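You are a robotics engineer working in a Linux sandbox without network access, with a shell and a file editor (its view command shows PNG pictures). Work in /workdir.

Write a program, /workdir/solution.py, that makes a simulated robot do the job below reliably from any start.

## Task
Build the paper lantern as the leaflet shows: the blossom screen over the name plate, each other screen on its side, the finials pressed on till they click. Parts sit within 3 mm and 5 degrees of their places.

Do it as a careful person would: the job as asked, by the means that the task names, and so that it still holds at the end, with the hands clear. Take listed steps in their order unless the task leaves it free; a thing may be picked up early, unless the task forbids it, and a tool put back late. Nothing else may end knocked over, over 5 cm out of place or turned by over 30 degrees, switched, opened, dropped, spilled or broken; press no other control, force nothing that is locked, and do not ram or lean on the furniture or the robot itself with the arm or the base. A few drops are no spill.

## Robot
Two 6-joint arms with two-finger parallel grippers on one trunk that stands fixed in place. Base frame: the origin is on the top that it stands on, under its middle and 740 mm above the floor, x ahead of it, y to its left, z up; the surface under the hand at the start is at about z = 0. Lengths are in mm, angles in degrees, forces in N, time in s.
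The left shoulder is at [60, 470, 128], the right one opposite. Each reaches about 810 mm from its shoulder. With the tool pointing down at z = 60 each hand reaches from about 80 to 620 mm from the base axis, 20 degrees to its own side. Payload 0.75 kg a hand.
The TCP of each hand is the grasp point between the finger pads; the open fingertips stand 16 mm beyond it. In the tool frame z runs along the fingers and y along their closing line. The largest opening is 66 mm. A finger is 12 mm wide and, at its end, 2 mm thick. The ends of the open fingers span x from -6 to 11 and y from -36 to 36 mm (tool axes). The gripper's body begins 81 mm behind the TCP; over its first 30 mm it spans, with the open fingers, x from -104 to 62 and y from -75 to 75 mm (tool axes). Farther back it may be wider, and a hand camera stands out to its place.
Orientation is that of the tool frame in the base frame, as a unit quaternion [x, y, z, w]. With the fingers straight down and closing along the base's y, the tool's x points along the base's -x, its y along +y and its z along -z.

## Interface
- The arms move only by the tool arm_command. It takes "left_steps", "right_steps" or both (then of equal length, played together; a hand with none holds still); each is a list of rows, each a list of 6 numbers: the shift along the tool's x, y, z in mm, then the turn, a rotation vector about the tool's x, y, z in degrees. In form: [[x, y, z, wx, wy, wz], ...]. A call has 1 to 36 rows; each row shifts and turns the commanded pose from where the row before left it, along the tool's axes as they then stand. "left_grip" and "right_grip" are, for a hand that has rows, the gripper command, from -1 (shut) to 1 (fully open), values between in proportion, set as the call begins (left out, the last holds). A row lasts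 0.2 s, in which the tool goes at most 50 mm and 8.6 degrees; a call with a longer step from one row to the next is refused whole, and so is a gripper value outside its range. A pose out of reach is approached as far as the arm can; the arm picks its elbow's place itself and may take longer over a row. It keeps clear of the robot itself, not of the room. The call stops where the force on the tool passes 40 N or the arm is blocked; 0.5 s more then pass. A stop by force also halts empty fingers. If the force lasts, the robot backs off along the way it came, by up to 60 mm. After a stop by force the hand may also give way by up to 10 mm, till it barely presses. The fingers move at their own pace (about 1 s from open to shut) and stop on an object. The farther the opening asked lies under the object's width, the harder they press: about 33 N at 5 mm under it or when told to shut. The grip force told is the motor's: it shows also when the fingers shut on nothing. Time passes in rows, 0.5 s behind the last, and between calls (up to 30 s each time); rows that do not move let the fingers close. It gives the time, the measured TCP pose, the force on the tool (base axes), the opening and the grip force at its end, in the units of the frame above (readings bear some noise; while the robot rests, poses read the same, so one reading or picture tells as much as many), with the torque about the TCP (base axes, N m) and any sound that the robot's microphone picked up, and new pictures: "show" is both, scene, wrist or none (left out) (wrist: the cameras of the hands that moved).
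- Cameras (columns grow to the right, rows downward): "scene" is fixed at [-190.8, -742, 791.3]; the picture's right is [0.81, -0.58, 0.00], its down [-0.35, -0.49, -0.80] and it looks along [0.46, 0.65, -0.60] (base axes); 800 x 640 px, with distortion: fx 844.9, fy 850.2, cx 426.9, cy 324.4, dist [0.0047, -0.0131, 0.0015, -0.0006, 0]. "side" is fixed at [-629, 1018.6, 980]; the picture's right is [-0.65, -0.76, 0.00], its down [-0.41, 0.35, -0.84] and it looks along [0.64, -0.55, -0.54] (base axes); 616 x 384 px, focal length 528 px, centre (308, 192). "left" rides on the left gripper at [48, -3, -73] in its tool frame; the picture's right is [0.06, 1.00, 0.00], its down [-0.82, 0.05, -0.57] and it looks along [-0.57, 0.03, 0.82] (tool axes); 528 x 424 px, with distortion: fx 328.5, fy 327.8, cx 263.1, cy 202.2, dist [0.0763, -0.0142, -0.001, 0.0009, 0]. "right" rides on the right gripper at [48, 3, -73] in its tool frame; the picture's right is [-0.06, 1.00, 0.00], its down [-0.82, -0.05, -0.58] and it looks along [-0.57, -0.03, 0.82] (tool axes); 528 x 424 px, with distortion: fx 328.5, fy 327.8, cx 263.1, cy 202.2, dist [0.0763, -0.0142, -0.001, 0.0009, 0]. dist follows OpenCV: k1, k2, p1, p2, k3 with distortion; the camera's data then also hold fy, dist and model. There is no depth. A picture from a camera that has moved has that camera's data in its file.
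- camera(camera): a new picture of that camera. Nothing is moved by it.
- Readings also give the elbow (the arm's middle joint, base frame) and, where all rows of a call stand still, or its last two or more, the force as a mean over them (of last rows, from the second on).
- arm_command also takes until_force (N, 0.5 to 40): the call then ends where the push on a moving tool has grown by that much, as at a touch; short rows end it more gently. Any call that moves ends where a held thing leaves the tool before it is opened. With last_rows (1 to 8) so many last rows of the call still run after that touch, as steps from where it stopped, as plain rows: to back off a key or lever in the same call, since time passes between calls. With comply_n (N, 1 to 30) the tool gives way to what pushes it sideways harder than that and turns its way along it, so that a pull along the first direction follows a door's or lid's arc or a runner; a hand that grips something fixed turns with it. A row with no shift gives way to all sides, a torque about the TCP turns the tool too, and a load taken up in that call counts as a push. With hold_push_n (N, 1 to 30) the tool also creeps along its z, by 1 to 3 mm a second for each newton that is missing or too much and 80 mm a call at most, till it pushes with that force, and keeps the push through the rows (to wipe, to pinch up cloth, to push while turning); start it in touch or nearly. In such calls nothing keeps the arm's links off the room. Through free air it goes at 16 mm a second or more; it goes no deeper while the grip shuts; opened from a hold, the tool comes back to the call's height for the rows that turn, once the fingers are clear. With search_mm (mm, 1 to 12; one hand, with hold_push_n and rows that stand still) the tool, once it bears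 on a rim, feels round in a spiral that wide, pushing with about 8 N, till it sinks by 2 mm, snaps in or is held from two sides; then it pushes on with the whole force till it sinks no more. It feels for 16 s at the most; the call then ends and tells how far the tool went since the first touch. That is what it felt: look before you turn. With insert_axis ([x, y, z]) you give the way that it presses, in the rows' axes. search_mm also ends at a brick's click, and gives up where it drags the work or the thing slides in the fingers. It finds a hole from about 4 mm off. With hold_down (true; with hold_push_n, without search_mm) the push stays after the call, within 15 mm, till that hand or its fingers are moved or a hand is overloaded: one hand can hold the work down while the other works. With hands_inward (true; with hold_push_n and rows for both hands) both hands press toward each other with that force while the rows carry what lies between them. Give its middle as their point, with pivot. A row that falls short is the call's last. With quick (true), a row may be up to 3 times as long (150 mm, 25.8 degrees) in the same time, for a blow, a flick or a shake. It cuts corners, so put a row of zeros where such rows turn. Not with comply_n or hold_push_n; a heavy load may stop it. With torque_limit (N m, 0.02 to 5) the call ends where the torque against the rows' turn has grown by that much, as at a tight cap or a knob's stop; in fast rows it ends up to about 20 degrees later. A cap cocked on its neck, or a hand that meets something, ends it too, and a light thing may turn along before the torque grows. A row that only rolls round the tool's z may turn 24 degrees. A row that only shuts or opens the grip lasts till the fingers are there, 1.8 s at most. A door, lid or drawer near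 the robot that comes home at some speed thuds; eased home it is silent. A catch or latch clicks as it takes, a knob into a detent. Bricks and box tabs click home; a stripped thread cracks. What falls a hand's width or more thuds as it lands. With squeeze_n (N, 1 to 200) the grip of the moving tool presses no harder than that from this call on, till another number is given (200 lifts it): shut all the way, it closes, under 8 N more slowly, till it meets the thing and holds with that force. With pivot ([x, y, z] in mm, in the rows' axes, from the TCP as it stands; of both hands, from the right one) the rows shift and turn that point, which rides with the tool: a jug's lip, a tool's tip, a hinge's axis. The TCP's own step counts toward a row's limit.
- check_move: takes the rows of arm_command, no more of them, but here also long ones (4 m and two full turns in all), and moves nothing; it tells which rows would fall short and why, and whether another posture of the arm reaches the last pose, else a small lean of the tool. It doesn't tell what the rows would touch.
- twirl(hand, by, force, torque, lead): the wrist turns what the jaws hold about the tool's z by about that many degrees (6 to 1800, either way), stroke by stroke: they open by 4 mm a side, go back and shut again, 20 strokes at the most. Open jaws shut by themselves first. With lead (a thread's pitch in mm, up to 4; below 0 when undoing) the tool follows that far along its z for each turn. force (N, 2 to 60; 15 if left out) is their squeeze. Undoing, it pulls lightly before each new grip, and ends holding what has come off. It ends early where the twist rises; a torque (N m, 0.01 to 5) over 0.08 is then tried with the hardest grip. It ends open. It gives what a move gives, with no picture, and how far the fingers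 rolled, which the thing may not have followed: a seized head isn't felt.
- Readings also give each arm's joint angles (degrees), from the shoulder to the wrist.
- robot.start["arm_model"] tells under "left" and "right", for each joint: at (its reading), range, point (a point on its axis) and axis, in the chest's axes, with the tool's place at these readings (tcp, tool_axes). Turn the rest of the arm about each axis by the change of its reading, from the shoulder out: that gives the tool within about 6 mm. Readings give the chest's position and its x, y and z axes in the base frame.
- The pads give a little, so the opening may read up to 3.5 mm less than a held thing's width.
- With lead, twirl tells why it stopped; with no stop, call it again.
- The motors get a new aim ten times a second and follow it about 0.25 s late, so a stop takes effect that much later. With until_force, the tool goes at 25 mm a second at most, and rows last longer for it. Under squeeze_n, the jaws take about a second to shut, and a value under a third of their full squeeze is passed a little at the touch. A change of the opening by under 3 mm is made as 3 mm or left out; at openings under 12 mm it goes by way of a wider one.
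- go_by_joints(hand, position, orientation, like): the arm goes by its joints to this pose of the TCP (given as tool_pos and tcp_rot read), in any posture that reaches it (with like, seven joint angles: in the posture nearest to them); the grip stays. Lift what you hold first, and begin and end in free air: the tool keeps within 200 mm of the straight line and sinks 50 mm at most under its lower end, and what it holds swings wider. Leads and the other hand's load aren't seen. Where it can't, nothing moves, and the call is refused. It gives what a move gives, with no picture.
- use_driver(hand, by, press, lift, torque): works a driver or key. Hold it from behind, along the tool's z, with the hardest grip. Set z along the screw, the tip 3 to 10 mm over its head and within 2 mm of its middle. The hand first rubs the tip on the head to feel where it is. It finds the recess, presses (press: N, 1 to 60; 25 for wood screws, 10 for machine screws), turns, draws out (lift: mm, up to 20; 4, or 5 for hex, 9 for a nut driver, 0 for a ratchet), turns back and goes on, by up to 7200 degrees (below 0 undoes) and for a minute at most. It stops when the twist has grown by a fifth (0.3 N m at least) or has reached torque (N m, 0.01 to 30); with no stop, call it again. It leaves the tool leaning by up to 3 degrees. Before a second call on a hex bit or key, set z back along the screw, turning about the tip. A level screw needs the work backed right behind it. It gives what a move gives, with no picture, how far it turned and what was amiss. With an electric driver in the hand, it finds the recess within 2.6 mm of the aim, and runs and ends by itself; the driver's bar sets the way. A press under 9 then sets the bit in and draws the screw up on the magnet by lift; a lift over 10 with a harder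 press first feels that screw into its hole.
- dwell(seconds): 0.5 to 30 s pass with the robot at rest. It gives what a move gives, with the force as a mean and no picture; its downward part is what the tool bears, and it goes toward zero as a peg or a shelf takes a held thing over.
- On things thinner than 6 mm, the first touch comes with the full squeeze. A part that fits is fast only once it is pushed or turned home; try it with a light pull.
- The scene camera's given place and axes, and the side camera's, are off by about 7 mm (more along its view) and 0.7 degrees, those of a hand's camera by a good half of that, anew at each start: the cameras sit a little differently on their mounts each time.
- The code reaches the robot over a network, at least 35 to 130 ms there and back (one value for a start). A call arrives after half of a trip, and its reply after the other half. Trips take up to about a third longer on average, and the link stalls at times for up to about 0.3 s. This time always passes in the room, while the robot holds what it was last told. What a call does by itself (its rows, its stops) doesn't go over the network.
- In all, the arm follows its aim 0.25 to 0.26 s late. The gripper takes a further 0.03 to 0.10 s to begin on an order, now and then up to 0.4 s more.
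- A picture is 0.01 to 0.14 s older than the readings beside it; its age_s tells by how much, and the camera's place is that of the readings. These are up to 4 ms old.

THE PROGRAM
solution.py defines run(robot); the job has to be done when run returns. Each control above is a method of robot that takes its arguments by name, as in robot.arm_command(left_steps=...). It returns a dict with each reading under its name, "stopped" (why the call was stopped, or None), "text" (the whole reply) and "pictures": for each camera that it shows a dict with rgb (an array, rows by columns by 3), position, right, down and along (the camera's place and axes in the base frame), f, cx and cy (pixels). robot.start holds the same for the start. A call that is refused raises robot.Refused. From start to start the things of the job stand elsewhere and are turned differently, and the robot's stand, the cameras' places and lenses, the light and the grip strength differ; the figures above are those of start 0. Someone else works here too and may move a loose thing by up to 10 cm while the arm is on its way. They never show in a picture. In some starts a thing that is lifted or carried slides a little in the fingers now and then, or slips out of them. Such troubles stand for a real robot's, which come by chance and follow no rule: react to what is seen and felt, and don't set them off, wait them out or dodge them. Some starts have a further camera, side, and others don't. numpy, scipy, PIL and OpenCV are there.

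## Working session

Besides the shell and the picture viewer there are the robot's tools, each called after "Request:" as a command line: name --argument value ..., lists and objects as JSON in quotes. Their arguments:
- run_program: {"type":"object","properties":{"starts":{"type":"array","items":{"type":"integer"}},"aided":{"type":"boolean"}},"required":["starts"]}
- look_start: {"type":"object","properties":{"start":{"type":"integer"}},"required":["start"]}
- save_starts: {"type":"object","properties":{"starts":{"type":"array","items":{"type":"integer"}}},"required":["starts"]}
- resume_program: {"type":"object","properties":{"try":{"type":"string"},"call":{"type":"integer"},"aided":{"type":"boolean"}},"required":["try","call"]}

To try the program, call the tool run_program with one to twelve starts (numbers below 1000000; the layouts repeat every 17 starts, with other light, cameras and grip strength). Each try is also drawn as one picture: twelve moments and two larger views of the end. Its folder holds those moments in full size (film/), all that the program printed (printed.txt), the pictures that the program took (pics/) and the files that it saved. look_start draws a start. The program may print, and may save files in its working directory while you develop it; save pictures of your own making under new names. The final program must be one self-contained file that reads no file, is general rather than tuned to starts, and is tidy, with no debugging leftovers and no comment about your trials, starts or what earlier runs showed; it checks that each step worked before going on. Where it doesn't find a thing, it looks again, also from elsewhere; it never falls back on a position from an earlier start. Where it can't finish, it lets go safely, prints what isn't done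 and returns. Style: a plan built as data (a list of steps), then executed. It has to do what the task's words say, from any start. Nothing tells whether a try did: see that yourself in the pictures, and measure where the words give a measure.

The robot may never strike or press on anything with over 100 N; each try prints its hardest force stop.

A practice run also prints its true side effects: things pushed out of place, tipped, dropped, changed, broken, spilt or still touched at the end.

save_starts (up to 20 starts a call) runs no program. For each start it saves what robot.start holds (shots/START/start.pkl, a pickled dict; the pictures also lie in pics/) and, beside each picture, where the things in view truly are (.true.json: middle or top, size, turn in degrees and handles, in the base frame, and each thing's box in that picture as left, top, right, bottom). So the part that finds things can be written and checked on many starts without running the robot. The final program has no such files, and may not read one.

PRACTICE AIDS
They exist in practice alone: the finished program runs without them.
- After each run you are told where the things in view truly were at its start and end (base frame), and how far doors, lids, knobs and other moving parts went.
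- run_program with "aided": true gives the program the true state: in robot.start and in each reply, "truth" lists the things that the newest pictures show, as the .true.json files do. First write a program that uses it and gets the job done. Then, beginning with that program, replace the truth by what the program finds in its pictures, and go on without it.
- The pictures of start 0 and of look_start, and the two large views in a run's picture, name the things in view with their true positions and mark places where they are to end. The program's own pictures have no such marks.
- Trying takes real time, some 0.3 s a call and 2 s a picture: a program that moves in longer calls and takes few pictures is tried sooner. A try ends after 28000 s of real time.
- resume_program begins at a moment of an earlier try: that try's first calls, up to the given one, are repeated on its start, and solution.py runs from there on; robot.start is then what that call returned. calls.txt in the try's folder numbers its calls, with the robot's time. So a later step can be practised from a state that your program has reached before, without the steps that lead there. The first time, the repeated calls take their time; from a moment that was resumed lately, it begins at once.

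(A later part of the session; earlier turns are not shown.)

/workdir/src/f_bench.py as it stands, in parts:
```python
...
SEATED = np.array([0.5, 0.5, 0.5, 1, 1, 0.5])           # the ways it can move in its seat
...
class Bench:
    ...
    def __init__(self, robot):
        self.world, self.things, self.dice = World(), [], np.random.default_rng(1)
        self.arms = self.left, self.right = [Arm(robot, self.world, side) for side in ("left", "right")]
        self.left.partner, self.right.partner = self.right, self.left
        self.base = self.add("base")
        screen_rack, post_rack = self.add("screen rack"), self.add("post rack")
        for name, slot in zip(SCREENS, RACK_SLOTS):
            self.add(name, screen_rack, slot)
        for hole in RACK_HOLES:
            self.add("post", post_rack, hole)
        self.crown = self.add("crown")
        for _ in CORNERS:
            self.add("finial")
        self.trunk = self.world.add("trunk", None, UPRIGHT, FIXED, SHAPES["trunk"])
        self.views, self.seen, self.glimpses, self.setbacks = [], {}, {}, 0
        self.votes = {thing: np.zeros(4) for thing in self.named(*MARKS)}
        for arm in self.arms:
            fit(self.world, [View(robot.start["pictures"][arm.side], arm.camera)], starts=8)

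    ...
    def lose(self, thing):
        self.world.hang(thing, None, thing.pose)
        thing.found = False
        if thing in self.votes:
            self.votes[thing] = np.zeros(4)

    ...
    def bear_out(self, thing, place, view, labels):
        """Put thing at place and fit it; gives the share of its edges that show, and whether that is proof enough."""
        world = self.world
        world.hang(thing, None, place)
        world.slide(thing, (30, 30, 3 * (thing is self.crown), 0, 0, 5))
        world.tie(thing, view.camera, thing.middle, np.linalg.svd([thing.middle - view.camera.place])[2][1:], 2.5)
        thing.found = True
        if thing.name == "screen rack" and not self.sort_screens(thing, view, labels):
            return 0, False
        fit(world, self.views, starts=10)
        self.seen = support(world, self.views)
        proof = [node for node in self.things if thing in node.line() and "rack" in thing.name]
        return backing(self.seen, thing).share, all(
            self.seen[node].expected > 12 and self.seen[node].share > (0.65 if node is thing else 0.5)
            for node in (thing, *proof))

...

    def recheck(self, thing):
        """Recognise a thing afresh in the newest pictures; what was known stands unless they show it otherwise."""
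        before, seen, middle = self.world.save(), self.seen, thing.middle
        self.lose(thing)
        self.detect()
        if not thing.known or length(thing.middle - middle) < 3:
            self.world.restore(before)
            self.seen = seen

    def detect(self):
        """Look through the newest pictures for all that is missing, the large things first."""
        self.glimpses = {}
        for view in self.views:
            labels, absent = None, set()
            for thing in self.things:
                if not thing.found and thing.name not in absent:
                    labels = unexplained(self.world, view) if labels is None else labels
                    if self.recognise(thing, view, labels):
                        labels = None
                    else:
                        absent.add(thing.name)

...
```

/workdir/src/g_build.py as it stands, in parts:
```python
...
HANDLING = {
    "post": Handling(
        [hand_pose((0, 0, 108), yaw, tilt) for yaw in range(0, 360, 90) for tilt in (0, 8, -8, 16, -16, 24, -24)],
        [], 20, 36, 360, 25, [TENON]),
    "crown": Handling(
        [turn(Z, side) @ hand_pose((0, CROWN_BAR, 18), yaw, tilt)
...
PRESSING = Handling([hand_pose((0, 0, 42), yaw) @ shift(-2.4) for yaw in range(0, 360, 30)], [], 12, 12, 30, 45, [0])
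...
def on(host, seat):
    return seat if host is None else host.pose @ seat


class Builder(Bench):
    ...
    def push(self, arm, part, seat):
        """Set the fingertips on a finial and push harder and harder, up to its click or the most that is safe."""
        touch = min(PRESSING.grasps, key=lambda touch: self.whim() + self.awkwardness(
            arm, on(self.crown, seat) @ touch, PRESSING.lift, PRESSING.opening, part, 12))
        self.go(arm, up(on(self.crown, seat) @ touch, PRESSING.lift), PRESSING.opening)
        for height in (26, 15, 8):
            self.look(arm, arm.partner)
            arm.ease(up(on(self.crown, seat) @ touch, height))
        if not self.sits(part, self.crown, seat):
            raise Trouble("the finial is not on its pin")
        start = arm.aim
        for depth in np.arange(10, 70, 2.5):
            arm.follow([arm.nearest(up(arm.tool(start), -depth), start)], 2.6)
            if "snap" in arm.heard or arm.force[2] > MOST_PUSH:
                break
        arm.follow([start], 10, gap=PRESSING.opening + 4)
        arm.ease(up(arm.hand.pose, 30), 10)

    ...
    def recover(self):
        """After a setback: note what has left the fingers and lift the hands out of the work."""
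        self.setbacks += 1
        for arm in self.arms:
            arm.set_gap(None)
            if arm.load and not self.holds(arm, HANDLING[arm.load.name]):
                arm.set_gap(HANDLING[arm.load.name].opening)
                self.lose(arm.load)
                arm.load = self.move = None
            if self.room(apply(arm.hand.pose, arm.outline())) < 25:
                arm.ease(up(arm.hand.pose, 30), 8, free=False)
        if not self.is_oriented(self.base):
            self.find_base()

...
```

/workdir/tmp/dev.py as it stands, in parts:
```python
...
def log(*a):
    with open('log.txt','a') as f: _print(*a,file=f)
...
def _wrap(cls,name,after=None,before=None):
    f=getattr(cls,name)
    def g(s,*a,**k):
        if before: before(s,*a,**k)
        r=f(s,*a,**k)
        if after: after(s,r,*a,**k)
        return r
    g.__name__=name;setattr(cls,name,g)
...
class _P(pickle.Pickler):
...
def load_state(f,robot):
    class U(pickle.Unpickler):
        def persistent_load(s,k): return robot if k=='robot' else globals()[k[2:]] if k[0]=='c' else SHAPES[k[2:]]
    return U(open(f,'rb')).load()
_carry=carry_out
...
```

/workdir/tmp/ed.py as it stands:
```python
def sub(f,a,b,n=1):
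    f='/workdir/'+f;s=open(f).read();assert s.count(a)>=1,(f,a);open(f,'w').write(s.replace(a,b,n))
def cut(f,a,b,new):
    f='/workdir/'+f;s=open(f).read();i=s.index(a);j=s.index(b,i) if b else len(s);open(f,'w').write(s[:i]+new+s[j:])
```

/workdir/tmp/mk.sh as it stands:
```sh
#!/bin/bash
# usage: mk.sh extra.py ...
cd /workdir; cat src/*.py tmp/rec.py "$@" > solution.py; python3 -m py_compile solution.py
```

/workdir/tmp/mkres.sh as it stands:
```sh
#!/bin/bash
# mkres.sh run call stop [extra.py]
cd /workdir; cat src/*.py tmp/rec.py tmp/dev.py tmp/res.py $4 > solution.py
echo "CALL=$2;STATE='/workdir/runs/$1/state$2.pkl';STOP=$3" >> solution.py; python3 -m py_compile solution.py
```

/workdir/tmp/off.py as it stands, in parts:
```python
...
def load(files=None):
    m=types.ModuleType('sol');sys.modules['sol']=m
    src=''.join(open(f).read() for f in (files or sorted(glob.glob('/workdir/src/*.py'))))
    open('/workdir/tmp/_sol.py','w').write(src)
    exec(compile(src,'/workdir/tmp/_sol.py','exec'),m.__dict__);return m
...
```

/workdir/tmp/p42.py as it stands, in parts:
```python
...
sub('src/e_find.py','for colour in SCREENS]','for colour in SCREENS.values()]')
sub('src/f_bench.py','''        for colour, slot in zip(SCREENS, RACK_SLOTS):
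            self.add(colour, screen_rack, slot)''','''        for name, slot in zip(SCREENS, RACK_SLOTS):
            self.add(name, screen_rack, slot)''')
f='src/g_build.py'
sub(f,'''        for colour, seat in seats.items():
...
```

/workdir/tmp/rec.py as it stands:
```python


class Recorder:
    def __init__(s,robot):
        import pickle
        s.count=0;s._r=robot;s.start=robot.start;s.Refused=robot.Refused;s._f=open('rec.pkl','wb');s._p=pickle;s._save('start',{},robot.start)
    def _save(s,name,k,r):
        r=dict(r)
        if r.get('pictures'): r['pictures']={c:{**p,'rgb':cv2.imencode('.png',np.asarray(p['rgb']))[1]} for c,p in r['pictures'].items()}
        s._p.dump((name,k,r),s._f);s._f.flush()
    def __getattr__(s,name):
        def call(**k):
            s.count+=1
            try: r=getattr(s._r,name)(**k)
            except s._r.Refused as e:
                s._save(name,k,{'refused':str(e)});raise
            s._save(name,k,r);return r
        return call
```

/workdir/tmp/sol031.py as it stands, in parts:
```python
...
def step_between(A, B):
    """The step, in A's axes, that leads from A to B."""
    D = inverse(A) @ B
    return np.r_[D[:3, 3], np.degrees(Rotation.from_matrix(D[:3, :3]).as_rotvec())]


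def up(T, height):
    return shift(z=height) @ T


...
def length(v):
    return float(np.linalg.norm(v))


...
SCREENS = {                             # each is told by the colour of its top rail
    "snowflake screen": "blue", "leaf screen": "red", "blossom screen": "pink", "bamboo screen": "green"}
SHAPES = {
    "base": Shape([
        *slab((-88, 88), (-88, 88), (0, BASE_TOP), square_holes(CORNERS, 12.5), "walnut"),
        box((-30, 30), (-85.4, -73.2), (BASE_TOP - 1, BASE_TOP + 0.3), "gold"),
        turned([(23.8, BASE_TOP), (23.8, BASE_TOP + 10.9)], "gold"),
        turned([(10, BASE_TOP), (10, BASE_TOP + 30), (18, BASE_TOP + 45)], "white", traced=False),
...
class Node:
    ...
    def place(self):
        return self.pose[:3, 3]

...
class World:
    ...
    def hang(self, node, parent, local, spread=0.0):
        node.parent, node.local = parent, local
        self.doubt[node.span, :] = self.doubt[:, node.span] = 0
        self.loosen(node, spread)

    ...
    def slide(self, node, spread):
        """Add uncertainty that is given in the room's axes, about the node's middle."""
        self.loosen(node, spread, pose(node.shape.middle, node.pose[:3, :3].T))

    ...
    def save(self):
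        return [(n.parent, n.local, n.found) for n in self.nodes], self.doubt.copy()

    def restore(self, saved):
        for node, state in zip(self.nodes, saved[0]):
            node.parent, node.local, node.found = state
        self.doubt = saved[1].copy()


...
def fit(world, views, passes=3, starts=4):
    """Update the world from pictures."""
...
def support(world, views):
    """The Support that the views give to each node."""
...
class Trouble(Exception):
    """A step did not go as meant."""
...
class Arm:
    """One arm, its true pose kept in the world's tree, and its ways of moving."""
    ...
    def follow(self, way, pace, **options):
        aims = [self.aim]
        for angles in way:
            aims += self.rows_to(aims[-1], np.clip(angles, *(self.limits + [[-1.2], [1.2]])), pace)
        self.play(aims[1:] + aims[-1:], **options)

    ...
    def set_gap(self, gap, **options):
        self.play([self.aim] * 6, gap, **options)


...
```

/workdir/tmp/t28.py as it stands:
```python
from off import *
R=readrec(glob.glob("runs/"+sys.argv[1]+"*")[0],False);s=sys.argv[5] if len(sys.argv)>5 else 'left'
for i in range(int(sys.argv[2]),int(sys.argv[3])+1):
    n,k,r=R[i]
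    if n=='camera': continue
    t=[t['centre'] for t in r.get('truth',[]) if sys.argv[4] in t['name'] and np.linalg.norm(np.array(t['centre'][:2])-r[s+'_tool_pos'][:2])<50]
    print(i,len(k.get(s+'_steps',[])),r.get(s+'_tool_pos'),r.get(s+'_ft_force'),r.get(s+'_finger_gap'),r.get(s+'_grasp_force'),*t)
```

```bash
cd /workdir/tmp && cat > p43.py <<'EOF'
from ed import *
f='src/f_bench.py'
sub(f,'''        self.views, self.seen, self.glimpses, self.setbacks = [], {}, {}, 0
''','''        self.views, self.seen, self.glimpses, self.haunts, self.setbacks = [], {}, {}, {}, 0
''')
sub(f,'''        world.slide(thing, (30, 30, 3 * (thing is self.crown), 0, 0, 5))
''','''        uneven = (thing is self.crown) * np.array((8, 3, 3) if thing in self.haunts else (3, 0, 0))
        world.slide(thing, (30, 30, *uneven, 5))
''')
sub(f,'''    def recheck(self, thing):''','''    def find_in_haunts(self, thing):
        """See whether a dropped thing has fallen into the seat that it came from or was bound for."""
        before, seen = self.world.save(), self.seen
        for host, seat in self.haunts.get(thing, []):
            self.world.hang(thing, host, seat, 2 * SEATED)
            thing.found = True
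            fit(self.world, self.views)
            self.seen = support(self.world, self.views)
            if self.seen[thing].expected > 25 and self.seen[thing].share > 0.65:
                return True
            self.world.restore(before)
            self.seen = seen
        return False

    def recheck(self, thing):''')
sub(f,'''                if not thing.found and thing.name not in absent:
''','''                if not (thing.found or self.find_in_haunts(thing) or thing.name in absent):
''')
f='src/g_build.py'
sub(f,'''                self.lose(arm.load)
                arm.load = self.move = None
''','''                self.haunts[arm.load] = [place for place in (self.origin, self.move[-2:]) if place[0]]
                self.lose(arm.load)
                arm.load = self.move = None
''')
sub(f,"arm.follow([start], 10, gap=PRESSING.opening + 4)","arm.follow([arm.aim] * 3 + [start], 10, gap=PRESSING.opening + 4)")
sub('tmp/dev.py',"else SHAPES[k[2:]]","else SHAPES[OLD.get(k[2:],k[2:])]")
sub('tmp/dev.py',"    return U(open(f,'rb')).load()","""    b,i=U(open(f,'rb')).load()
    for t in b.things: t.name=OLD.get(t.name,t.name)
    b.__dict__.setdefault('haunts',{})
    return b,i
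OLD={v:k for k,v in SCREENS.items()}
_wrap(Bench,'find_in_haunts',lambda s,r,t:s.haunts.get(t) and log('   haunts',t.name,r,t.place,s.seen[t].expected,round(s.seen[t].share,2)))""")
EOF
python3 p43.py; cat > inj.py <<'EOF'

# fault injection: INJ = list of (part name, side, phase, value); each used once, in order of occurrence
def _drop(arm):
    log('INJECT drop',arm.robot.count,arm.load.name,arm.load.middle)
    arm.set_gap(HANDLING[arm.load.name].width+10);arm.set_gap(0)
    raise Trouble('injected drop')
def _due(arm,phase):
    for j in INJ:
        if arm.load and j[0] in arm.load.name and j[1]==arm.side:
            return j if j[2]==phase else None
_travel,_ease=Arm.travel,Arm.ease
def travel(s,way,gap=None):
    j=_due(s,'travel')
    if j:
        INJ.remove(j);_travel(s,way[:max(1,int(len(way)*j[3]))]);_drop(s)
    _travel(s,way,gap)
def ease(s,target,*a,**k):
    j=_due(s,'lift')
    if j:
        INJ.remove(j);_ease(s,up(s.hand.pose,j[3]),6,free=False);_drop(s)
    _ease(s,target,*a,**k)
    j=_due(s,'seat')
    if j and _B[0].move.host:
        m=_B[0].move;d=step_between(on(m.host,m.seat),m.part.pose)
        if d[2]<j[3] and length(d[:2])<5: INJ.remove(j);_drop(s)
Arm.travel,Arm.ease=travel,ease
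_B=[None];_carry2=carry_out
def carry_out(b,step,sb):
    _B[0]=b;return _carry2(b,step,sb)
EOF
cd ..; grep "=====" runs/029_start42/log.txt | cut -c1-50 | head -16 | tr '\n' ';'
```

```text
===== 0 0 find the parts 1;===== 19 1 bring the base within reach 17;===== 19 2 set a post at corner 1 18;===== 48 3 set a post at corner 4 28;===== 77 4 set a post at corner 2 37;===== 113 5 set a post at corner 3 55;===== 142 6 slide in the blue screen 63;===== 196 7 slide in the red screen 77;===== 255 8 slide in the pink screen 88;===== 302 9 slide in the green screen 100;===== 364 10 lay on the crown 113;===== 401 11 look over the finials 124;===== 412 12 set a finial on pin 3 141;===== 468 13 press home the finial on pin 3 172;===== 484 14 look over the finials 175;===== 486 15 set a finial on pin 4 175;
```

```bash
cd /workdir && cat > tmp/inj1.py <<'EOF'

INJ=[]
SETS={178:[('post','left','lift',10),('post','left','seat',11),('screen','left','lift',12),('screen','left','seat',70),('crown','left','travel',.25),('finial','left','seat',8)],
234:[('crown','left','travel',.45),('finial','left','travel',.3),('finial','left','travel',.55)],
225:[('post','left','lift',25)],
250:[('crown','left','seat',29),('finial','left','lift',20),('finial','left','seat',17)],
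244:[('post','left','seat',21),('screen','left','seat',140),('screen','left','lift',30)],
236:[('post','left','travel',.4)]}
_run3=run
def run(robot):
    x=next(t['centre'][0] for t in robot.start['truth'] if 'base' in t['name'])
    INJ[:]=SETS[min(SETS,key=lambda k:abs(k-x))];log('INJ',INJ);_run3(robot)
EOF
tmp/mk.sh tmp/dev.py tmp/inj.py tmp/inj1.py && cp solution.py tmp/sol032.py
```

```text
(no output)
```

Request:
run_program --starts '[119,120,121,122,123,124]' --aided true

```text
start 119: the program ran to its end; ended at 1347 s after 772 calls; force stops 0; side effects: none; picture: runs/032_start119/film.png
truly, at the start (base frame, mm): lantern base middle [178.0, 100.0, 54.0], turned -102.0 degrees; grooved post middle [185.0, 342.0, 81.0], turned -90.0 degrees; grooved post middle [245.0, 342.0, 81.0], turned 0.0 degrees; grooved post middle [185.0, 287.0, 81.0], turned -90.0 degrees; grooved post middle [245.0, 287.0, 81.0], turned 180.0 degrees; pink blossom screen middle [250.0, -95.0, 59.0], turned -90.0 degrees; green bamboo screen middle [150.0, -95.0, 59.0], turned -90.0 degrees; red leaf screen middle [300.0, -95.0, 59.0], turned -90.0 degrees; blue snowflake screen middle [200.0, -95.0, 59.0], turned -90.0 degrees; crown frame middle [377.0, 334.0, 16.0], turned -68.0 degrees; finial middle [84.0, -112.0, 16.0], turned 144.0 degrees; finial middle [92.0, -251.0, 16.0], turned 173.0 degrees; finial middle [188.0, -207.0, 16.0], turned 150.0 degrees; finial middle [174.0, -293.0, 16.0], turned 179.0 degrees; lantern leaflet middle [609.0, 540.0, 133.0], turned -90.0 degrees
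truly, at the end (base frame, mm): lantern base middle [178.0, 100.0, 54.0], turned -102.0 degrees; grooved post middle [130.0, 174.0, 93.0], turned -102.0 degrees; grooved post middle [104.0, 53.0, 93.0], turned -12.0 degrees; grooved post middle [252.0, 148.0, 93.0], turned 168.0 degrees; grooved post middle [226.0, 27.0, 93.0], turned 77.0 degrees; pink blossom screen middle [118.0, 114.0, 88.0], turned -102.0 degrees; green bamboo screen middle [164.0, 40.0, 88.0], turned 168.0 degrees; red leaf screen middle [239.0, 88.0, 88.0], turned -102.0 degrees; blue snowflake screen middle [191.0, 161.0, 88.0], turned 168.0 degrees; crown frame middle [178.0, 100.0, 150.0], turned 168.0 degrees; finial middle [172.0, -424.0, 11.0], turned 37.0 degrees; finial middle [226.0, 27.0, 172.0], turned 66.0 degrees; finial middle [104.0, 53.0, 172.0], turned 67.0 degrees; finial middle [130.0, 174.0, 172.0], turned 102.0 degrees; lantern leaflet middle [609.0, 540.0, 133.0], turned -90.0 degrees
set a post at corner 1: injected drop
set a post at corner 1: injected drop
slide in the snowflake screen: injected drop
slide in the snowflake screen: injected drop
lay on the crown: injected drop
lay on the crown: the left arm did not get through: stopped in row 9 (left hand): the held thing left the tool; the commanded pose is now the measured one
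set a finial on pin 3: injected drop
set a finial on pin 2: the right arm did not get through: stopped in row 7 (right hand): the held thing left the tool; the commanded pose is now the measured one
set a finial on pin 2: sees no way to take the finial
set a finial on pin 2: sees no way to take the finial
set a finial on pin 2: sees no way to take the finial
set a finial on pin 2: sees no way to take the finial
set a finial on pin 2: sees no way to take the finial
set a finial on pin 2: sees no way to take the finial
Not done: set a finial on pin 2; press home the finial on pin 2; check the lantern

start 120: the program ran to its end; ended at 1233 s after 734 calls; force stops 0; side effects: none; picture: runs/032_start120/film.png
truly, at the start (base frame, mm): lantern base middle [234.0, 127.0, 54.0], turned -90.0 degrees; grooved post middle [185.0, 342.0, 81.0], turned -90.0 degrees; grooved post middle [245.0, 342.0, 81.0], turned 0.0 degrees; grooved post middle [185.0, 287.0, 81.0], turned -90.0 degrees; grooved post middle [245.0, 287.0, 81.0], turned 180.0 degrees; pink blossom screen middle [250.0, -95.0, 59.0], turned -90.0 degrees; green bamboo screen middle [150.0, -95.0, 59.0], turned -90.0 degrees; red leaf screen middle [300.0, -95.0, 59.0], turned -90.0 degrees; blue snowflake screen middle [200.0, -95.0, 59.0], turned -90.0 degrees; crown frame middle [379.0, 315.0, 16.0], turned -93.0 degrees; finial middle [152.0, -219.0, 16.0], turned 174.0 degrees; finial middle [187.0, -282.0, 16.0], turned 174.0 degrees; finial middle [318.0, -196.0, 16.0], turned -179.0 degrees; finial middle [298.0, -292.0, 16.0], turned -167.0 degrees; lantern leaflet middle [606.0, 540.0, 133.0], turned -89.0 degrees
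truly, at the end (base frame, mm): lantern base middle [234.0, 127.0, 54.0], turned -90.0 degrees; grooved post middle [299.0, 200.0, 76.0], turned 14.0 degrees; grooved post middle [405.0, 214.0, 139.0], turned 64.0 degrees; grooved post middle [314.0, 269.0, 19.0], turned -128.0 degrees; grooved post middle [445.0, 297.0, 55.0], turned -166.0 degrees; pink blossom screen middle [371.0, 174.0, 84.0], turned 7.0 degrees; green bamboo screen middle [453.0, 208.0, 65.0], turned 62.0 degrees; red leaf screen middle [389.0, 144.0, 3.0], turned -89.0 degrees; blue snowflake screen middle [242.0, 219.0, 37.0], turned 14.0 degrees; crown frame middle [348.0, 291.0, 97.0], turned -115.0 degrees; finial middle [43.0, -97.0, 11.0], turned -91.0 degrees; finial middle [266.0, 260.0, 118.0], turned -31.0 degrees; finial middle [372.0, 273.0, 181.0], turned -145.0 degrees; finial middle [411.0, 356.0, 97.0], turned -95.0 degrees; lantern leaflet middle [606.0, 540.0, 133.0], turned -89.0 degrees
lay on the crown: injected drop
set a finial on pin 3: injected drop
set a finial on pin 3: the finial is not where it was
set a finial on pin 3: injected drop
look over the finials: the left arm did not get through: stopped in row 15 (left hand): the held thing left the tool; the commanded pose is now the measured one
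set a finial on pin 2: sees no way to take the finial
set a finial on pin 2: sees no way to take the finial
set a finial on pin 2: sees no way to take the finial
set a finial on pin 2: sees no way to take the finial
set a finial on pin 2: sees no way to take the finial
set a finial on pin 2: sees no way to take the finial
set a finial on pin 2: sees no way to take the finial
Not done: set a finial on pin 2; press home the finial on pin 2; check the lantern

start 121: the program ran to its end; ended at 1136 s after 685 calls; force stops 0; side effects: none; picture: runs/032_start121/film.png
truly, at the start (base frame, mm): lantern base middle [225.0, 115.0, 54.0], turned -77.0 degrees; grooved post middle [185.0, 343.0, 81.0], turned -90.0 degrees; grooved post middle [245.0, 342.0, 81.0], turned 0.0 degrees; grooved post middle [185.0, 288.0, 81.0], turned -90.0 degrees; grooved post middle [245.0, 288.0, 81.0], turned 180.0 degrees; pink blossom screen middle [250.0, -95.0, 59.0], turned -90.0 degrees; green bamboo screen middle [150.0, -95.0, 59.0], turned -90.0 degrees; red leaf screen middle [300.0, -95.0, 59.0], turned -90.0 degrees; blue snowflake screen middle [200.0, -95.0, 59.0], turned -90.0 degrees; crown frame middle [379.0, 336.0, 16.0], turned -93.0 degrees; finial middle [97.0, -86.0, 16.0], turned -161.0 degrees; finial middle [151.0, -298.0, 16.0], turned -152.0 degrees; finial middle [386.0, -112.0, 16.0], turned -171.0 degrees; finial middle [174.0, -228.0, 16.0], turned 148.0 degrees; lantern leaflet middle [597.0, 532.0, 133.0], turned -90.0 degrees
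truly, at the end (base frame, mm): lantern base middle [225.0, 114.0, 54.0], turned -77.0 degrees; grooved post middle [150.0, 161.0, 93.0], turned -77.0 degrees; grooved post middle [178.0, 40.0, 93.0], turned 14.0 degrees; grooved post middle [271.0, 189.0, 93.0], turned -167.0 degrees; grooved post middle [299.0, 68.0, 93.0], turned 103.0 degrees; pink blossom screen middle [164.0, 100.0, 88.0], turned -77.0 degrees; green bamboo screen middle [238.0, 54.0, 88.0], turned 13.0 degrees; red leaf screen middle [285.0, 128.0, 88.0], turned -77.0 degrees; blue snowflake screen middle [210.0, 175.0, 88.0], turned 13.0 degrees; crown frame middle [224.0, 114.0, 150.0], turned -167.0 degrees; finial middle [271.0, 189.0, 172.0], turned 168.0 degrees; finial middle [178.0, 40.0, 172.0], turned -169.0 degrees; finial middle [150.0, 161.0, 172.0], turned 160.0 degrees; finial middle [299.0, 68.0, 172.0], turned 134.0 degrees; lantern leaflet middle [597.0, 532.0, 133.0], turned -90.0 degrees
set a post at corner 1: injected drop
The lantern is built.

start 122: the program crashed; ended at 609 s after 399 calls; force stops 0; side effects: none; picture: runs/032_start122/film.png
truly, at the start (base frame, mm): lantern base middle [250.0, 71.0, 54.0], turned -82.0 degrees; grooved post middle [185.0, 292.0, 81.0], turned -90.0 degrees; grooved post middle [245.0, 292.0, 81.0], turned 0.0 degrees; grooved post middle [185.0, 237.0, 81.0], turned -90.0 degrees; grooved post middle [245.0, 237.0, 81.0], turned 180.0 degrees; pink blossom screen middle [250.0, -145.0, 59.0], turned -90.0 degrees; green bamboo screen middle [150.0, -145.0, 59.0], turned -90.0 degrees; red leaf screen middle [300.0, -145.0, 59.0], turned -90.0 degrees; blue snowflake screen middle [200.0, -145.0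, 59.0], turned -90.0 degrees; crown frame middle [380.0, 285.0, 16.0], turned -91.0 degrees; finial middle [210.0, -276.0, 16.0], turned 170.0 degrees; finial middle [173.0, -319.0, 16.0], turned -167.0 degrees; finial middle [312.0, -246.0, 16.0], turned 174.0 degrees; finial middle [296.0, -341.0, 16.0], turned 163.0 degrees; lantern leaflet middle [595.0, 460.0, 133.0], turned -88.0 degrees
truly, at the end (base frame, mm): lantern base middle [250.0, 71.0, 54.0], turned -82.0 degrees; grooved post middle [302.0, 142.0, 93.0], turned -172.0 degrees; grooved post middle [198.0, 1.0, 93.0], turned 9.0 degrees; grooved post middle [180.0, 124.0, 93.0], turned -82.0 degrees; grooved post middle [320.0, 19.0, 93.0], turned 98.0 degrees; pink blossom screen middle [189.0, 63.0, 88.0], turned -82.0 degrees; green bamboo screen middle [258.0, 10.0, 88.0], turned 8.0 degrees; red leaf screen middle [311.0, 81.0, 88.0], turned -81.0 degrees; blue snowflake screen middle [241.0, 133.0, 88.0], turned -172.0 degrees; crown frame middle [250.0, 71.0, 150.0], turned -172.0 degrees; finial middle [210.0, -276.0, 16.0], turned 170.0 degrees; finial middle [173.0, -319.0, 16.0], turned -167.0 degrees; finial middle [312.0, -246.0, 16.0], turned 174.0 degrees; finial middle [296.0, -341.0, 16.0], turned 163.0 degrees
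lay on the crown: injected drop
lay on the crown: the base is not where it was
Traceback (most recent call last):
  File "solution.py", line 1925, in run
    INJ[:]=SETS[min(SETS,key=lambda k:abs(k-x))];log('INJ',INJ);_run3(robot)
                                                                ~~~~~^^^^^^^
  File "solution.py", line 1878, in run
    def run(robot): _run(Recorder(robot))
                    ~~~~^^^^^^^^^^^^^^^^^
  File "solution.py", line 1789, in run
    left_to_do = list(itertools.dropwhile(lambda step: carry_out(builder, step, setbacks), PLAN))
  File "solution.py", line 1789, in <lambda>
    left_to_do = list(itertools.dropwhile(lambda step: carry_out(builder, step, setbacks), PLAN))
                                                       ~~~~~~~~~^^^^^^^^^^^^^^^^^^^^^^^^^
  File "solution.py", line 1913, in carry_out
    _B[0]=b;return _carry2(b,step,sb)
                   ~~~~~~~^^^^^^^^^^^
  File "solution.py", line 1876, in carry_out
    log('=====',_n(b),i,step.title,round(time.process_time()));dump_state(b,i);return _carry(b,step,sb)
                                                                                      ~~~~~~^^^^^^^^^^^
  File "solution.py", line 1779, in carry_out
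    builder.recover()
    ~~~~~~~~~~~~~~~^^
  File "solution.py", line 1722, in recover
    self.find_base()
    ~~~~~~~~~~~~~~^^
  File "solution.py", line 1632, in find_base
    self.orient([self.base])
    ~~~~~~~~~~~^^^^^^^^^^^^^
  File "solution.py", line 1832, in g
    if after: after(s,r,*a,**k)
              ~~~~~^^^^^^^^^^^^
  File "solution.py", line 1848, in <lambda>
    _wrap(Bench,'orient',lambda s,r,ts:log('oriented',[(t.name,np.round(t.place[:2]),round(heading(t.pose)),s.votes[t]) for t in ts]))
                                                                                                            ~~~~~~~^^^
KeyError: <<run_path>.Node object at 0x7fe4370f8910>

start 123: the program ran to its end; ended at 880 s after 589 calls; force stops 0; side effects: none; picture: runs/032_start123/film.png
truly, at the start (base frame, mm): lantern base middle [244.0, 111.0, 54.0], turned -108.0 degrees; grooved post middle [185.0, 342.0, 81.0], turned -90.0 degrees; grooved post middle [245.0, 342.0, 81.0], turned 0.0 degrees; grooved post middle [185.0, 287.0, 81.0], turned -90.0 degrees; grooved post middle [245.0, 287.0, 81.0], turned 180.0 degrees; pink blossom screen middle [250.0, -95.0, 59.0], turned -90.0 degrees; green bamboo screen middle [150.0, -95.0, 59.0], turned -90.0 degrees; red leaf screen middle [300.0, -95.0, 59.0], turned -90.0 degrees; blue snowflake screen middle [200.0, -95.0, 59.0], turned -90.0 degrees; crown frame middle [401.0, 343.0, 16.0], turned -90.0 degrees; finial middle [334.0, -103.0, 16.0], turned -164.0 degrees; finial middle [86.0, -267.0, 16.0], turned -154.0 degrees; finial middle [277.0, -186.0, 16.0], turned -148.0 degrees; finial middle [335.0, -237.0, 16.0], turned 159.0 degrees
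truly, at the end (base frame, mm): lantern base middle [244.0, 111.0, 54.0], turned -108.0 degrees; grooved post middle [202.0, 194.0, 94.0], turned -108.0 degrees; grooved post middle [166.0, 71.0, 93.0], turned -18.0 degrees; grooved post middle [328.0, 151.0, 93.0], turned 162.0 degrees; grooved post middle [287.0, 31.0, 93.0], turned 72.0 degrees; pink blossom screen middle [250.0, -98.0, 69.0], turned -89.0 degrees; green bamboo screen middle [150.0, -95.0, 59.0], turned -90.0 degrees; red leaf screen middle [306.0, 89.0, 88.0], turned -109.0 degrees; blue snowflake screen middle [265.0, 170.0, 106.0], turned -17.0 degrees; crown frame middle [401.0, 343.0, 16.0], turned -90.0 degrees; finial middle [334.0, -103.0, 16.0], turned -164.0 degrees; finial middle [86.0, -267.0, 16.0], turned -154.0 degrees; finial middle [277.0, -186.0, 16.0], turned -148.0 degrees; finial middle [335.0, -237.0, 16.0], turned 159.0 degrees; lantern leaflet middle [594.0, 537.0, 133.0], turned -90.0 degrees
set a post at corner 1: injected drop
slide in the snowflake screen: injected drop
slide in the leaf screen: injected drop
slide in the leaf screen: the leaf screen does not go in
slide in the blossom screen: the blossom screen does not go in
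slide in the blossom screen: the blossom screen does not go in
slide in the blossom screen: the blossom screen does not go in
slide in the blossom screen: the blossom screen does not go in
slide in the blossom screen: the blossom screen does not go in
slide in the blossom screen: the blossom screen does not go in
slide in the blossom screen: the blossom screen does not go in
Not done: slide in the blossom screen; slide in the bamboo screen; lay on the crown; look over the finials; set a finial on pin 3; press home the finial on pin 3; look over the finials; set a finial on pin 4; press home the finial on pin 4; look over the finials; set a finial on pin 1; press home the finial on pin 1; look over the finials; set a finial on pin 2; press home the finial on pin 2; check the lantern

start 124: the program ran to its end; ended at 298 s after 172 calls; force stops 0; side effects: none; picture: runs/032_start124/film.png
truly, at the start (base frame, mm): lantern base middle [236.0, 132.0, 54.0], turned -92.0 degrees; grooved post middle [185.0, 342.0, 81.0], turned -90.0 degrees; grooved post middle [245.0, 342.0, 81.0], turned 0.0 degrees; grooved post middle [185.0, 287.0, 81.0], turned -90.0 degrees; grooved post middle [245.0, 287.0, 81.0], turned 180.0 degrees; pink blossom screen middle [250.0, -95.0, 59.0], turned -90.0 degrees; green bamboo screen middle [150.0, -95.0, 59.0], turned -90.0 degrees; red leaf screen middle [300.0, -95.0, 59.0], turned -90.0 degrees; blue snowflake screen middle [200.0, -95.0, 59.0], turned -90.0 degrees; crown frame middle [372.0, 341.0, 16.0], turned -95.0 degrees; finial middle [141.0, -200.0, 16.0], turned -167.0 degrees; finial middle [149.0, -264.0, 16.0], turned 179.0 degrees; finial middle [361.0, -118.0, 16.0], turned 175.0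 degrees; finial middle [261.0, -258.0, 16.0], turned -168.0 degrees; lantern leaflet middle [594.0, 532.0, 133.0], turned -92.0 degrees
truly, at the end (base frame, mm): lantern base middle [236.0, 132.0, 54.0], turned -92.0 degrees; grooved post middle [300.0, 192.0, 93.0], turned 177.0 degrees; grooved post middle [296.0, 68.0, 93.0], turned 87.0 degrees; grooved post middle [172.0, 73.0, 93.0], turned -2.0 degrees; grooved post middle [382.0, 218.0, 10.0], turned 59.0 degrees; pink blossom screen middle [250.0, -95.0, 59.0], turned -90.0 degrees; green bamboo screen middle [150.0, -95.0, 59.0], turned -90.0 degrees; red leaf screen middle [300.0, -95.0, 59.0], turned -90.0 degrees; blue snowflake screen middle [200.0, -95.0, 59.0], turned -90.0 degrees; crown frame middle [372.0, 341.0, 16.0], turned -95.0 degrees; finial middle [141.0, -200.0, 16.0], turned -167.0 degrees; finial middle [149.0, -264.0, 16.0], turned 179.0 degrees; finial middle [361.0, -118.0, 16.0], turned 175.0 degrees; finial middle [261.0, -258.0, 16.0], turned -168.0 degrees; lantern leaflet middle [594.0, 532.0, 133.0], turned -92.0 degrees
set a post at corner 1: injected drop
set a post at corner 3: sees no way to take the post
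set a post at corner 3: sees no way to take the post
set a post at corner 3: sees no way to take the post
set a post at corner 3: sees no way to take the post
set a post at corner 3: sees no way to take the post
set a post at corner 3: sees no way to take the post
set a post at corner 3: sees no way to take the post
Not done: set a post at corner 3; slide in the snowflake screen; slide in the leaf screen; slide in the blossom screen; slide in the bamboo screen; lay on the crown; look over the finials; set a finial on pin 3; press home the finial on pin 3; look over the finials; set a finial on pin 4; press home the finial on pin 4; look over the finials; set a finial on pin 1; press home the finial on pin 1; look over the finials; set a finial on pin 2; press home the finial on pin 2; check the lantern
```

```bash
cd /workdir && cp tmp/sol031.py solution.py
sed -i 's/s.votes\[t\]) for t in ts/s.votes.get(t)) for t in ts/' tmp/dev.py
grep -n -E "INJECT|=====|>>>" runs/032_start120/log.txt | sed -n 11,40p | cut -c1-130
```

```text
243:===== 359 10 lay on the crown 96
250:INJECT drop 370 crown [376.67 316.8  190.02]
251:>>> lay on the crown: injected drop
278:===== 406 11 look over the finials 106
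330:===== 424 12 set a finial on pin 3 122
346:INJECT drop 456 finial [399.03   1.64 207.28]
347:>>> set a finial on pin 3: injected drop
366:>>> set a finial on pin 3: the finial is not where it was
375:INJECT drop 482 finial [151.96   2.08 413.42]
376:>>> set a finial on pin 3: injected drop
415:===== 540 13 press home the finial on pin 3 163
420:===== 556 14 look over the finials 164
423:===== 558 15 set a finial on pin 4 165
448:===== 609 16 press home the finial on pin 4 178
453:===== 623 17 look over the finials 180
456:===== 626 18 set a finial on pin 1 181
485:===== 681 19 press home the finial on pin 1 195
490:===== 703 20 look over the finials 197
491:>>> look over the finials: the left arm did not get through: stopped in row 15 (left hand): the held thing left the tool; the 
494:===== 708 21 set a finial on pin 2 199
495:>>> set a finial on pin 2: sees no way to take the finial
498:>>> set a finial on pin 2: sees no way to take the finial
501:>>> set a finial on pin 2: sees no way to take the finial
504:>>> set a finial on pin 2: sees no way to take the finial
507:>>> set a finial on pin 2: sees no way to take the finial
510:>>> set a finial on pin 2: sees no way to take the finial
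513:>>> set a finial on pin 2: sees no way to take the finial
514:===== 732 -1 draw the hands clear 220
515:>>> Not done: set a finial on pin 2; press home the finial on pin 2; check the lantern
```

View /workdir/runs/032_start120/film.png

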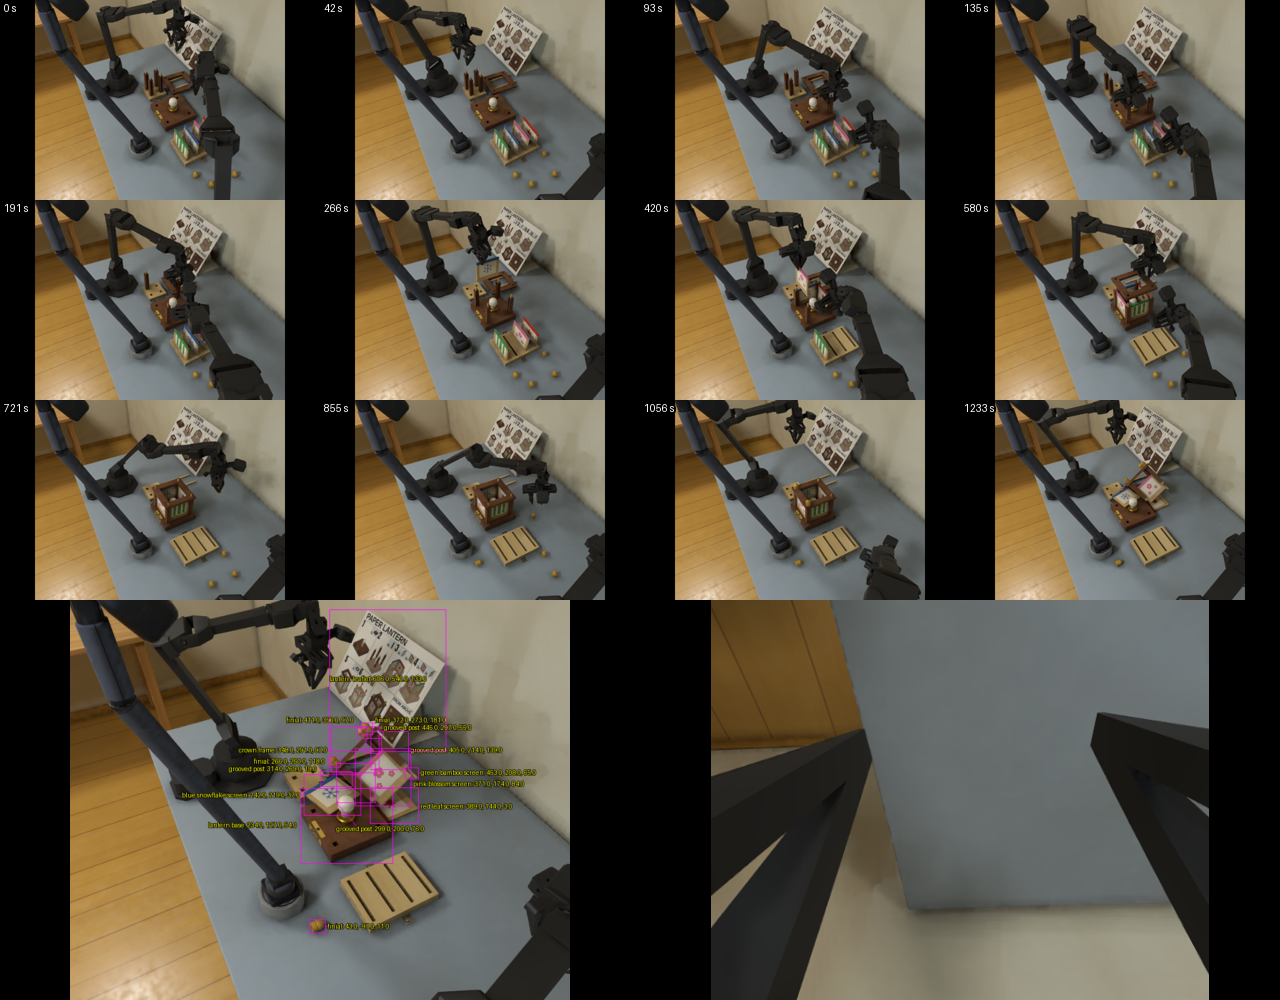

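```bash
cd /workdir && python3 tmp/t28.py 032_start120 688 705 finial | cut -c1-150; echo; python3 tmp/t28.py 032_start121 660 685 finial | cut -c1-150; echo; python3 tmp/t28.py 029_start42 612 622 finial | cut -c1-150
```

```text
688 5 [298.5, 62.4, 211.5] [4.1, -5.7, 1.8] 12.4 0.0 [295.0, 65.0, 174.0]
691 3 [297.3, 62.6, 205.9] [2.7, -5.1, 2.0] 12.4 0.1 [295.0, 65.0, 174.0]
692 5 [297.2, 62.7, 200.4] [2.6, -4.5, 2.2] 11.8 0.0 [295.0, 65.0, 174.0]
693 2 [297.1, 62.8, 199.1] [2.7, -4.1, 4.8] 12.6 1.5 [295.0, 65.0, 173.0]
694 2 [297.0, 63.0, 198.8] [3.0, -3.7, 7.3] 12.8 2.5 [295.0, 65.0, 173.0]
695 2 [296.8, 63.3, 198.6] [2.5, -4.9, 8.3] 13.2 2.4 [295.0, 65.0, 173.0]
696 2 [296.7, 63.3, 198.6] [1.8, -4.1, 9.7] 13.4 3.7 [295.0, 65.0, 173.0]
697 2 [296.8, 63.3, 198.5] [2.0, -4.5, 10.1] 13.7 3.9 [295.0, 65.0, 173.0]
698 2 [296.8, 63.3, 198.2] [2.1, -4.1, 13.1] 13.9 6.0 [295.0, 65.0, 173.0]
699 2 [296.5, 63.7, 198.1] [1.6, -4.3, 14.1] 13.8 6.3 [295.0, 65.0, 173.0]
700 2 [296.8, 63.3, 198.1] [0.9, -1.3, 14.2] 13.8 6.5 [295.0, 65.0, 173.0]
701 2 [297.2, 62.8, 197.2] [1.7, -1.4, 16.3] 13.8 6.5 [296.0, 64.0, 172.0]
702 8 [294.8, 64.6, 212.3] [-3.0, 3.3, -3.9] 21.0 20.3 [294.0, 66.0, 198.0]
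703 6 [294.7, 65.2, 241.7] [-3.9, 4.8, -4.6] 21.0 19.9 [294.0, 66.0, 227.0]
704 19 [324.5, 363.4, 269.3] [1.4, -0.5, 1.5] 15.8 0.0
705 6 [324.4, 363.4, 269.2] [1.6, 0.1, 1.2] 15.8 0.0

660 6 [268.6, 186.4, 179.5] [-1.3, 1.6, 1.0] 37.6 0.0 [271.0, 189.0, 174.0]
661 8 [268.2, 187.2, 232.8] [0.3, -0.3, -1.5] 37.6 0.0 [271.0, 189.0, 174.0]
664 9 [268.4, 185.5, 241.2] [1.4, -3.0, 1.9] 11.8 0.1 [271.0, 189.0, 174.0]
667 7 [267.6, 186.3, 224.9] [2.5, -3.4, 0.8] 11.8 0.1 [271.0, 189.0, 174.0]
670 6 [270.6, 188.5, 212.7] [0.2, -1.1, 0.6] 11.8 0.1 [271.0, 189.0, 174.0]
673 3 [270.6, 188.7, 207.6] [0.2, -0.3, 0.7] 11.8 0.0 [271.0, 189.0, 174.0]
674 5 [271.7, 187.2, 200.7] [0.0, -1.7, 12.1] 12.2 2.3 [272.0, 188.0, 173.0]
675 2 [272.0, 186.8, 200.3] [2.0, -0.7, 13.4] 12.5 2.6 [272.0, 188.0, 173.0]
676 2 [272.1, 186.4, 199.9] [1.4, -0.7, 15.3] 12.5 3.5 [272.0, 188.0, 173.0]
677 2 [272.0, 186.4, 199.3] [0.0, -0.1, 17.0] 12.9 4.5 [272.0, 187.0, 172.0]
678 6 [269.3, 189.4, 202.2] [-2.3, 2.8, -1.8] 16.0 0.1 [271.0, 189.0, 172.0]
679 7 [268.2, 189.4, 229.5] [0.0, -0.4, -1.5] 16.0 0.0 [271.0, 189.0, 172.0]
680 12 [153.6, 264.8, 275.4] [0.0, -1.5, 1.5] 66.1 0.0
681 0 [153.6, 264.9, 275.0] [0.7, -2.4, 1.9] 66.1 0.1
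684 14 [285.8, 419.6, 256.0] [-1.5, 0.5, -2.4] 66.1 0.0
685 0 [286.1, 419.6, 256.7] [-1.1, 0.0, -1.4] 66.1 0.0

612 2 [277.3, 34.8, 204.9] [2.1, -5.0, 1.9] 11.9 0.0 [276.0, 45.0, 174.0]
613 5 [277.6, 33.6, 200.6] [1.4, -3.2, 6.4] 12.2 1.2 [277.0, 44.0, 173.0]
614 2 [277.4, 33.9, 200.5] [2.8, -3.9, 7.9] 12.2 1.6 [276.0, 44.0, 173.0]
615 2 [277.6, 33.6, 200.4] [2.3, -3.9, 9.6] 12.5 1.7 [277.0, 44.0, 173.0]
616 2 [277.7, 33.3, 200.3] [1.2, -3.5, 10.9] 12.5 1.9 [277.0, 44.0, 173.0]
617 2 [277.5, 33.5, 200.2] [1.8, -2.8, 12.9] 12.5 2.7 [277.0, 44.0, 173.0]
618 2 [277.5, 33.3, 200.1] [1.3, -3.5, 14.3] 12.8 2.8 [277.0, 44.0, 173.0]
619 2 [277.3, 33.5, 200.1] [1.7, -2.7, 16.5] 12.8 3.0 [277.0, 44.0, 173.0]
620 2 [277.3, 34.0, 199.1] [0.6, -1.1, 16.6] 12.8 3.9 [277.0, 44.0, 172.0]
621 4 [275.7, 37.3, 211.4] [-1.2, 3.3, -1.2] 15.9 0.0 [276.0, 44.0, 172.0]
622 5 [274.3, 38.9, 246.2] [-2.9, 4.6, -2.1] 15.9 0.1 [276.0, 44.0, 172.0]
```

```bash
cd /workdir && f(){ grep -v -E "match" | sed -E 's/(screen r|post rac):[0-9]+\/[0-9.]+ ?//g; s/ +/ /g' | cut -c1-$1; }; awk '/INJECT drop .* snowflake/,/===== .* leaf/' runs/032_start123/log.txt | f 200 | head -30; echo; awk '/INJECT drop .* leaf/,/===== .* blossom/' runs/032_start123/log.txt | grep -E "haunts|SITS|>>>|MOVE|closed" | f 160; echo; grep -A14 "INJECT drop .* crown" runs/032_start119/log.txt | grep -E "INJECT|found|bear|MOVE|closed|>>>|miss" | f 170;  awk '/set a finial on pin 2: the right/,0' runs/032_start119/log.txt | grep -E "LOSE|found|bear|MOVE|watch" | f 150 | head -20
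```

```text
INJECT drop 185 snowflake screen [265.89 170.18 224.25]
>>> slide in the snowflake screen: injected drop
LOSE 189 snowflake screen [265.84 170.24 224.07] Support(expected=282, share=np.float64(0.9822695035460993))
watch left True [265.65 170.32 0. ] [243.01 213.69 302.32] 9
look 193 l base:136/0.88 leaf scr:63/0.70 blossom :28/0.86 post:76/0.37 post:51/0.35 post:115/0.92 crown:193/0.82 finial:7/1.00
 haunts snowflake screen True [264.72 166.62 33.93] 129 0.88
SITS snowflake screen True [ 0.21 2.88 0.63 -2.83 -1.08 1.29] 129 0.88
===== 193 7 slide in the leaf screen 62

>>> slide in the leaf screen: injected drop
 haunts leaf screen True [300.18 -95.84 4.81] 103 0.74
MOVE 210 leaf screen left 14.7 from [299.93 -95.68 4.81] tilt 19 to [305.11 90.84 33.3 ]
 closed 222 [-1.13 -0.73 -1.35 0.09 -0.24 0.04] 4.8
>>> slide in the leaf screen: the leaf screen does not go in
SITS leaf screen True [-0.64 0.01 0.22 2.96 0.26 -0.42] 138 0.84

INJECT drop 381 crown [367.34 342.6 136.5 ]
>>> lay on the crown: injected drop
 bear crown 0.72 True [367.66 342.55 9.09] crown:319/0.72
found crown [367.61 342.56 15.09] -158 1 base:59/0.68 post:7/0.43 crown:319/0.72
MOVE 388 crown left 4.5 from [367.66 342.55 9.09] tilt 1 to [171.89 101.84 144.3 ]
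 closed 396 [ 0.04 -0.39 0.15 0.16 0.02 -0.05] 28.1
>>> lay on the crown: the left arm did not get through: stopped in row 9 (left hand): the held thing left the tool; the commanded pose is now the measured one
LOSE 691 finial [ 76.34 -113.43 203.04] Support(expected=76, share=np.float64(0.6710526315789473))
watch right True [ 76.28 -113.85 0. ] [ 137.38 -195.06 288.56] 1
watch right True [145.32 -56.22 41.84] [ 153.75 -130.25 261. ] 0
watch right True [ 100. -200. 0.] [ 118.31 -297.21 293.73] 0
watch right True [143.69 -64.03 40.13] [ 151.64 -137. 257.06] 0
watch right True [ 240. -110. 0.] [ 231.2 -159.86 306.36] 9
watch right True [153.15 -52.43 41.36] [ 162.07 -123.8 258.87] 0
watch right True [ 220. -290. 0.] [ 185.04 -323.82 304.3 ] 10
watch right True [ 282.44 -143.03 41.09] [ 259.79 -170.16 268.2 ] 10
watch left True [230. 110. 0.] [211.57 151.37 307.32] 9
watch left True [180.85 45.03 48.9 ] [172.09 72.53 279.24] 9
watch right True [ 400. -130. 0.] [ 325.52 -201.78 291.23] 0
watch right True [201.84 -57.26 40.84] [189.82 -90.23 269.99] 9
 bear finial 0.0 False [209.55 186.22 -0. ] finial:0/0.00
 bear finial 0.0 False [217.86 176.51 11.3 ] finial:0/0.00
watch left True [130. 260. 0.] [117.97 299.75 300.65] 10
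watch left True [167.17 347.7 37.03] [151.82 367.55 264.7 ] 9
watch left True [400. 100. 0.] [336.45 173.77 295.63] 1
watch right True [294.35 -38.21 40.04] [277.37 -65.4 272.46] 10
watch right True [ 340. -400. 0.] [ 290.57 -411.82 302.65] 11
```

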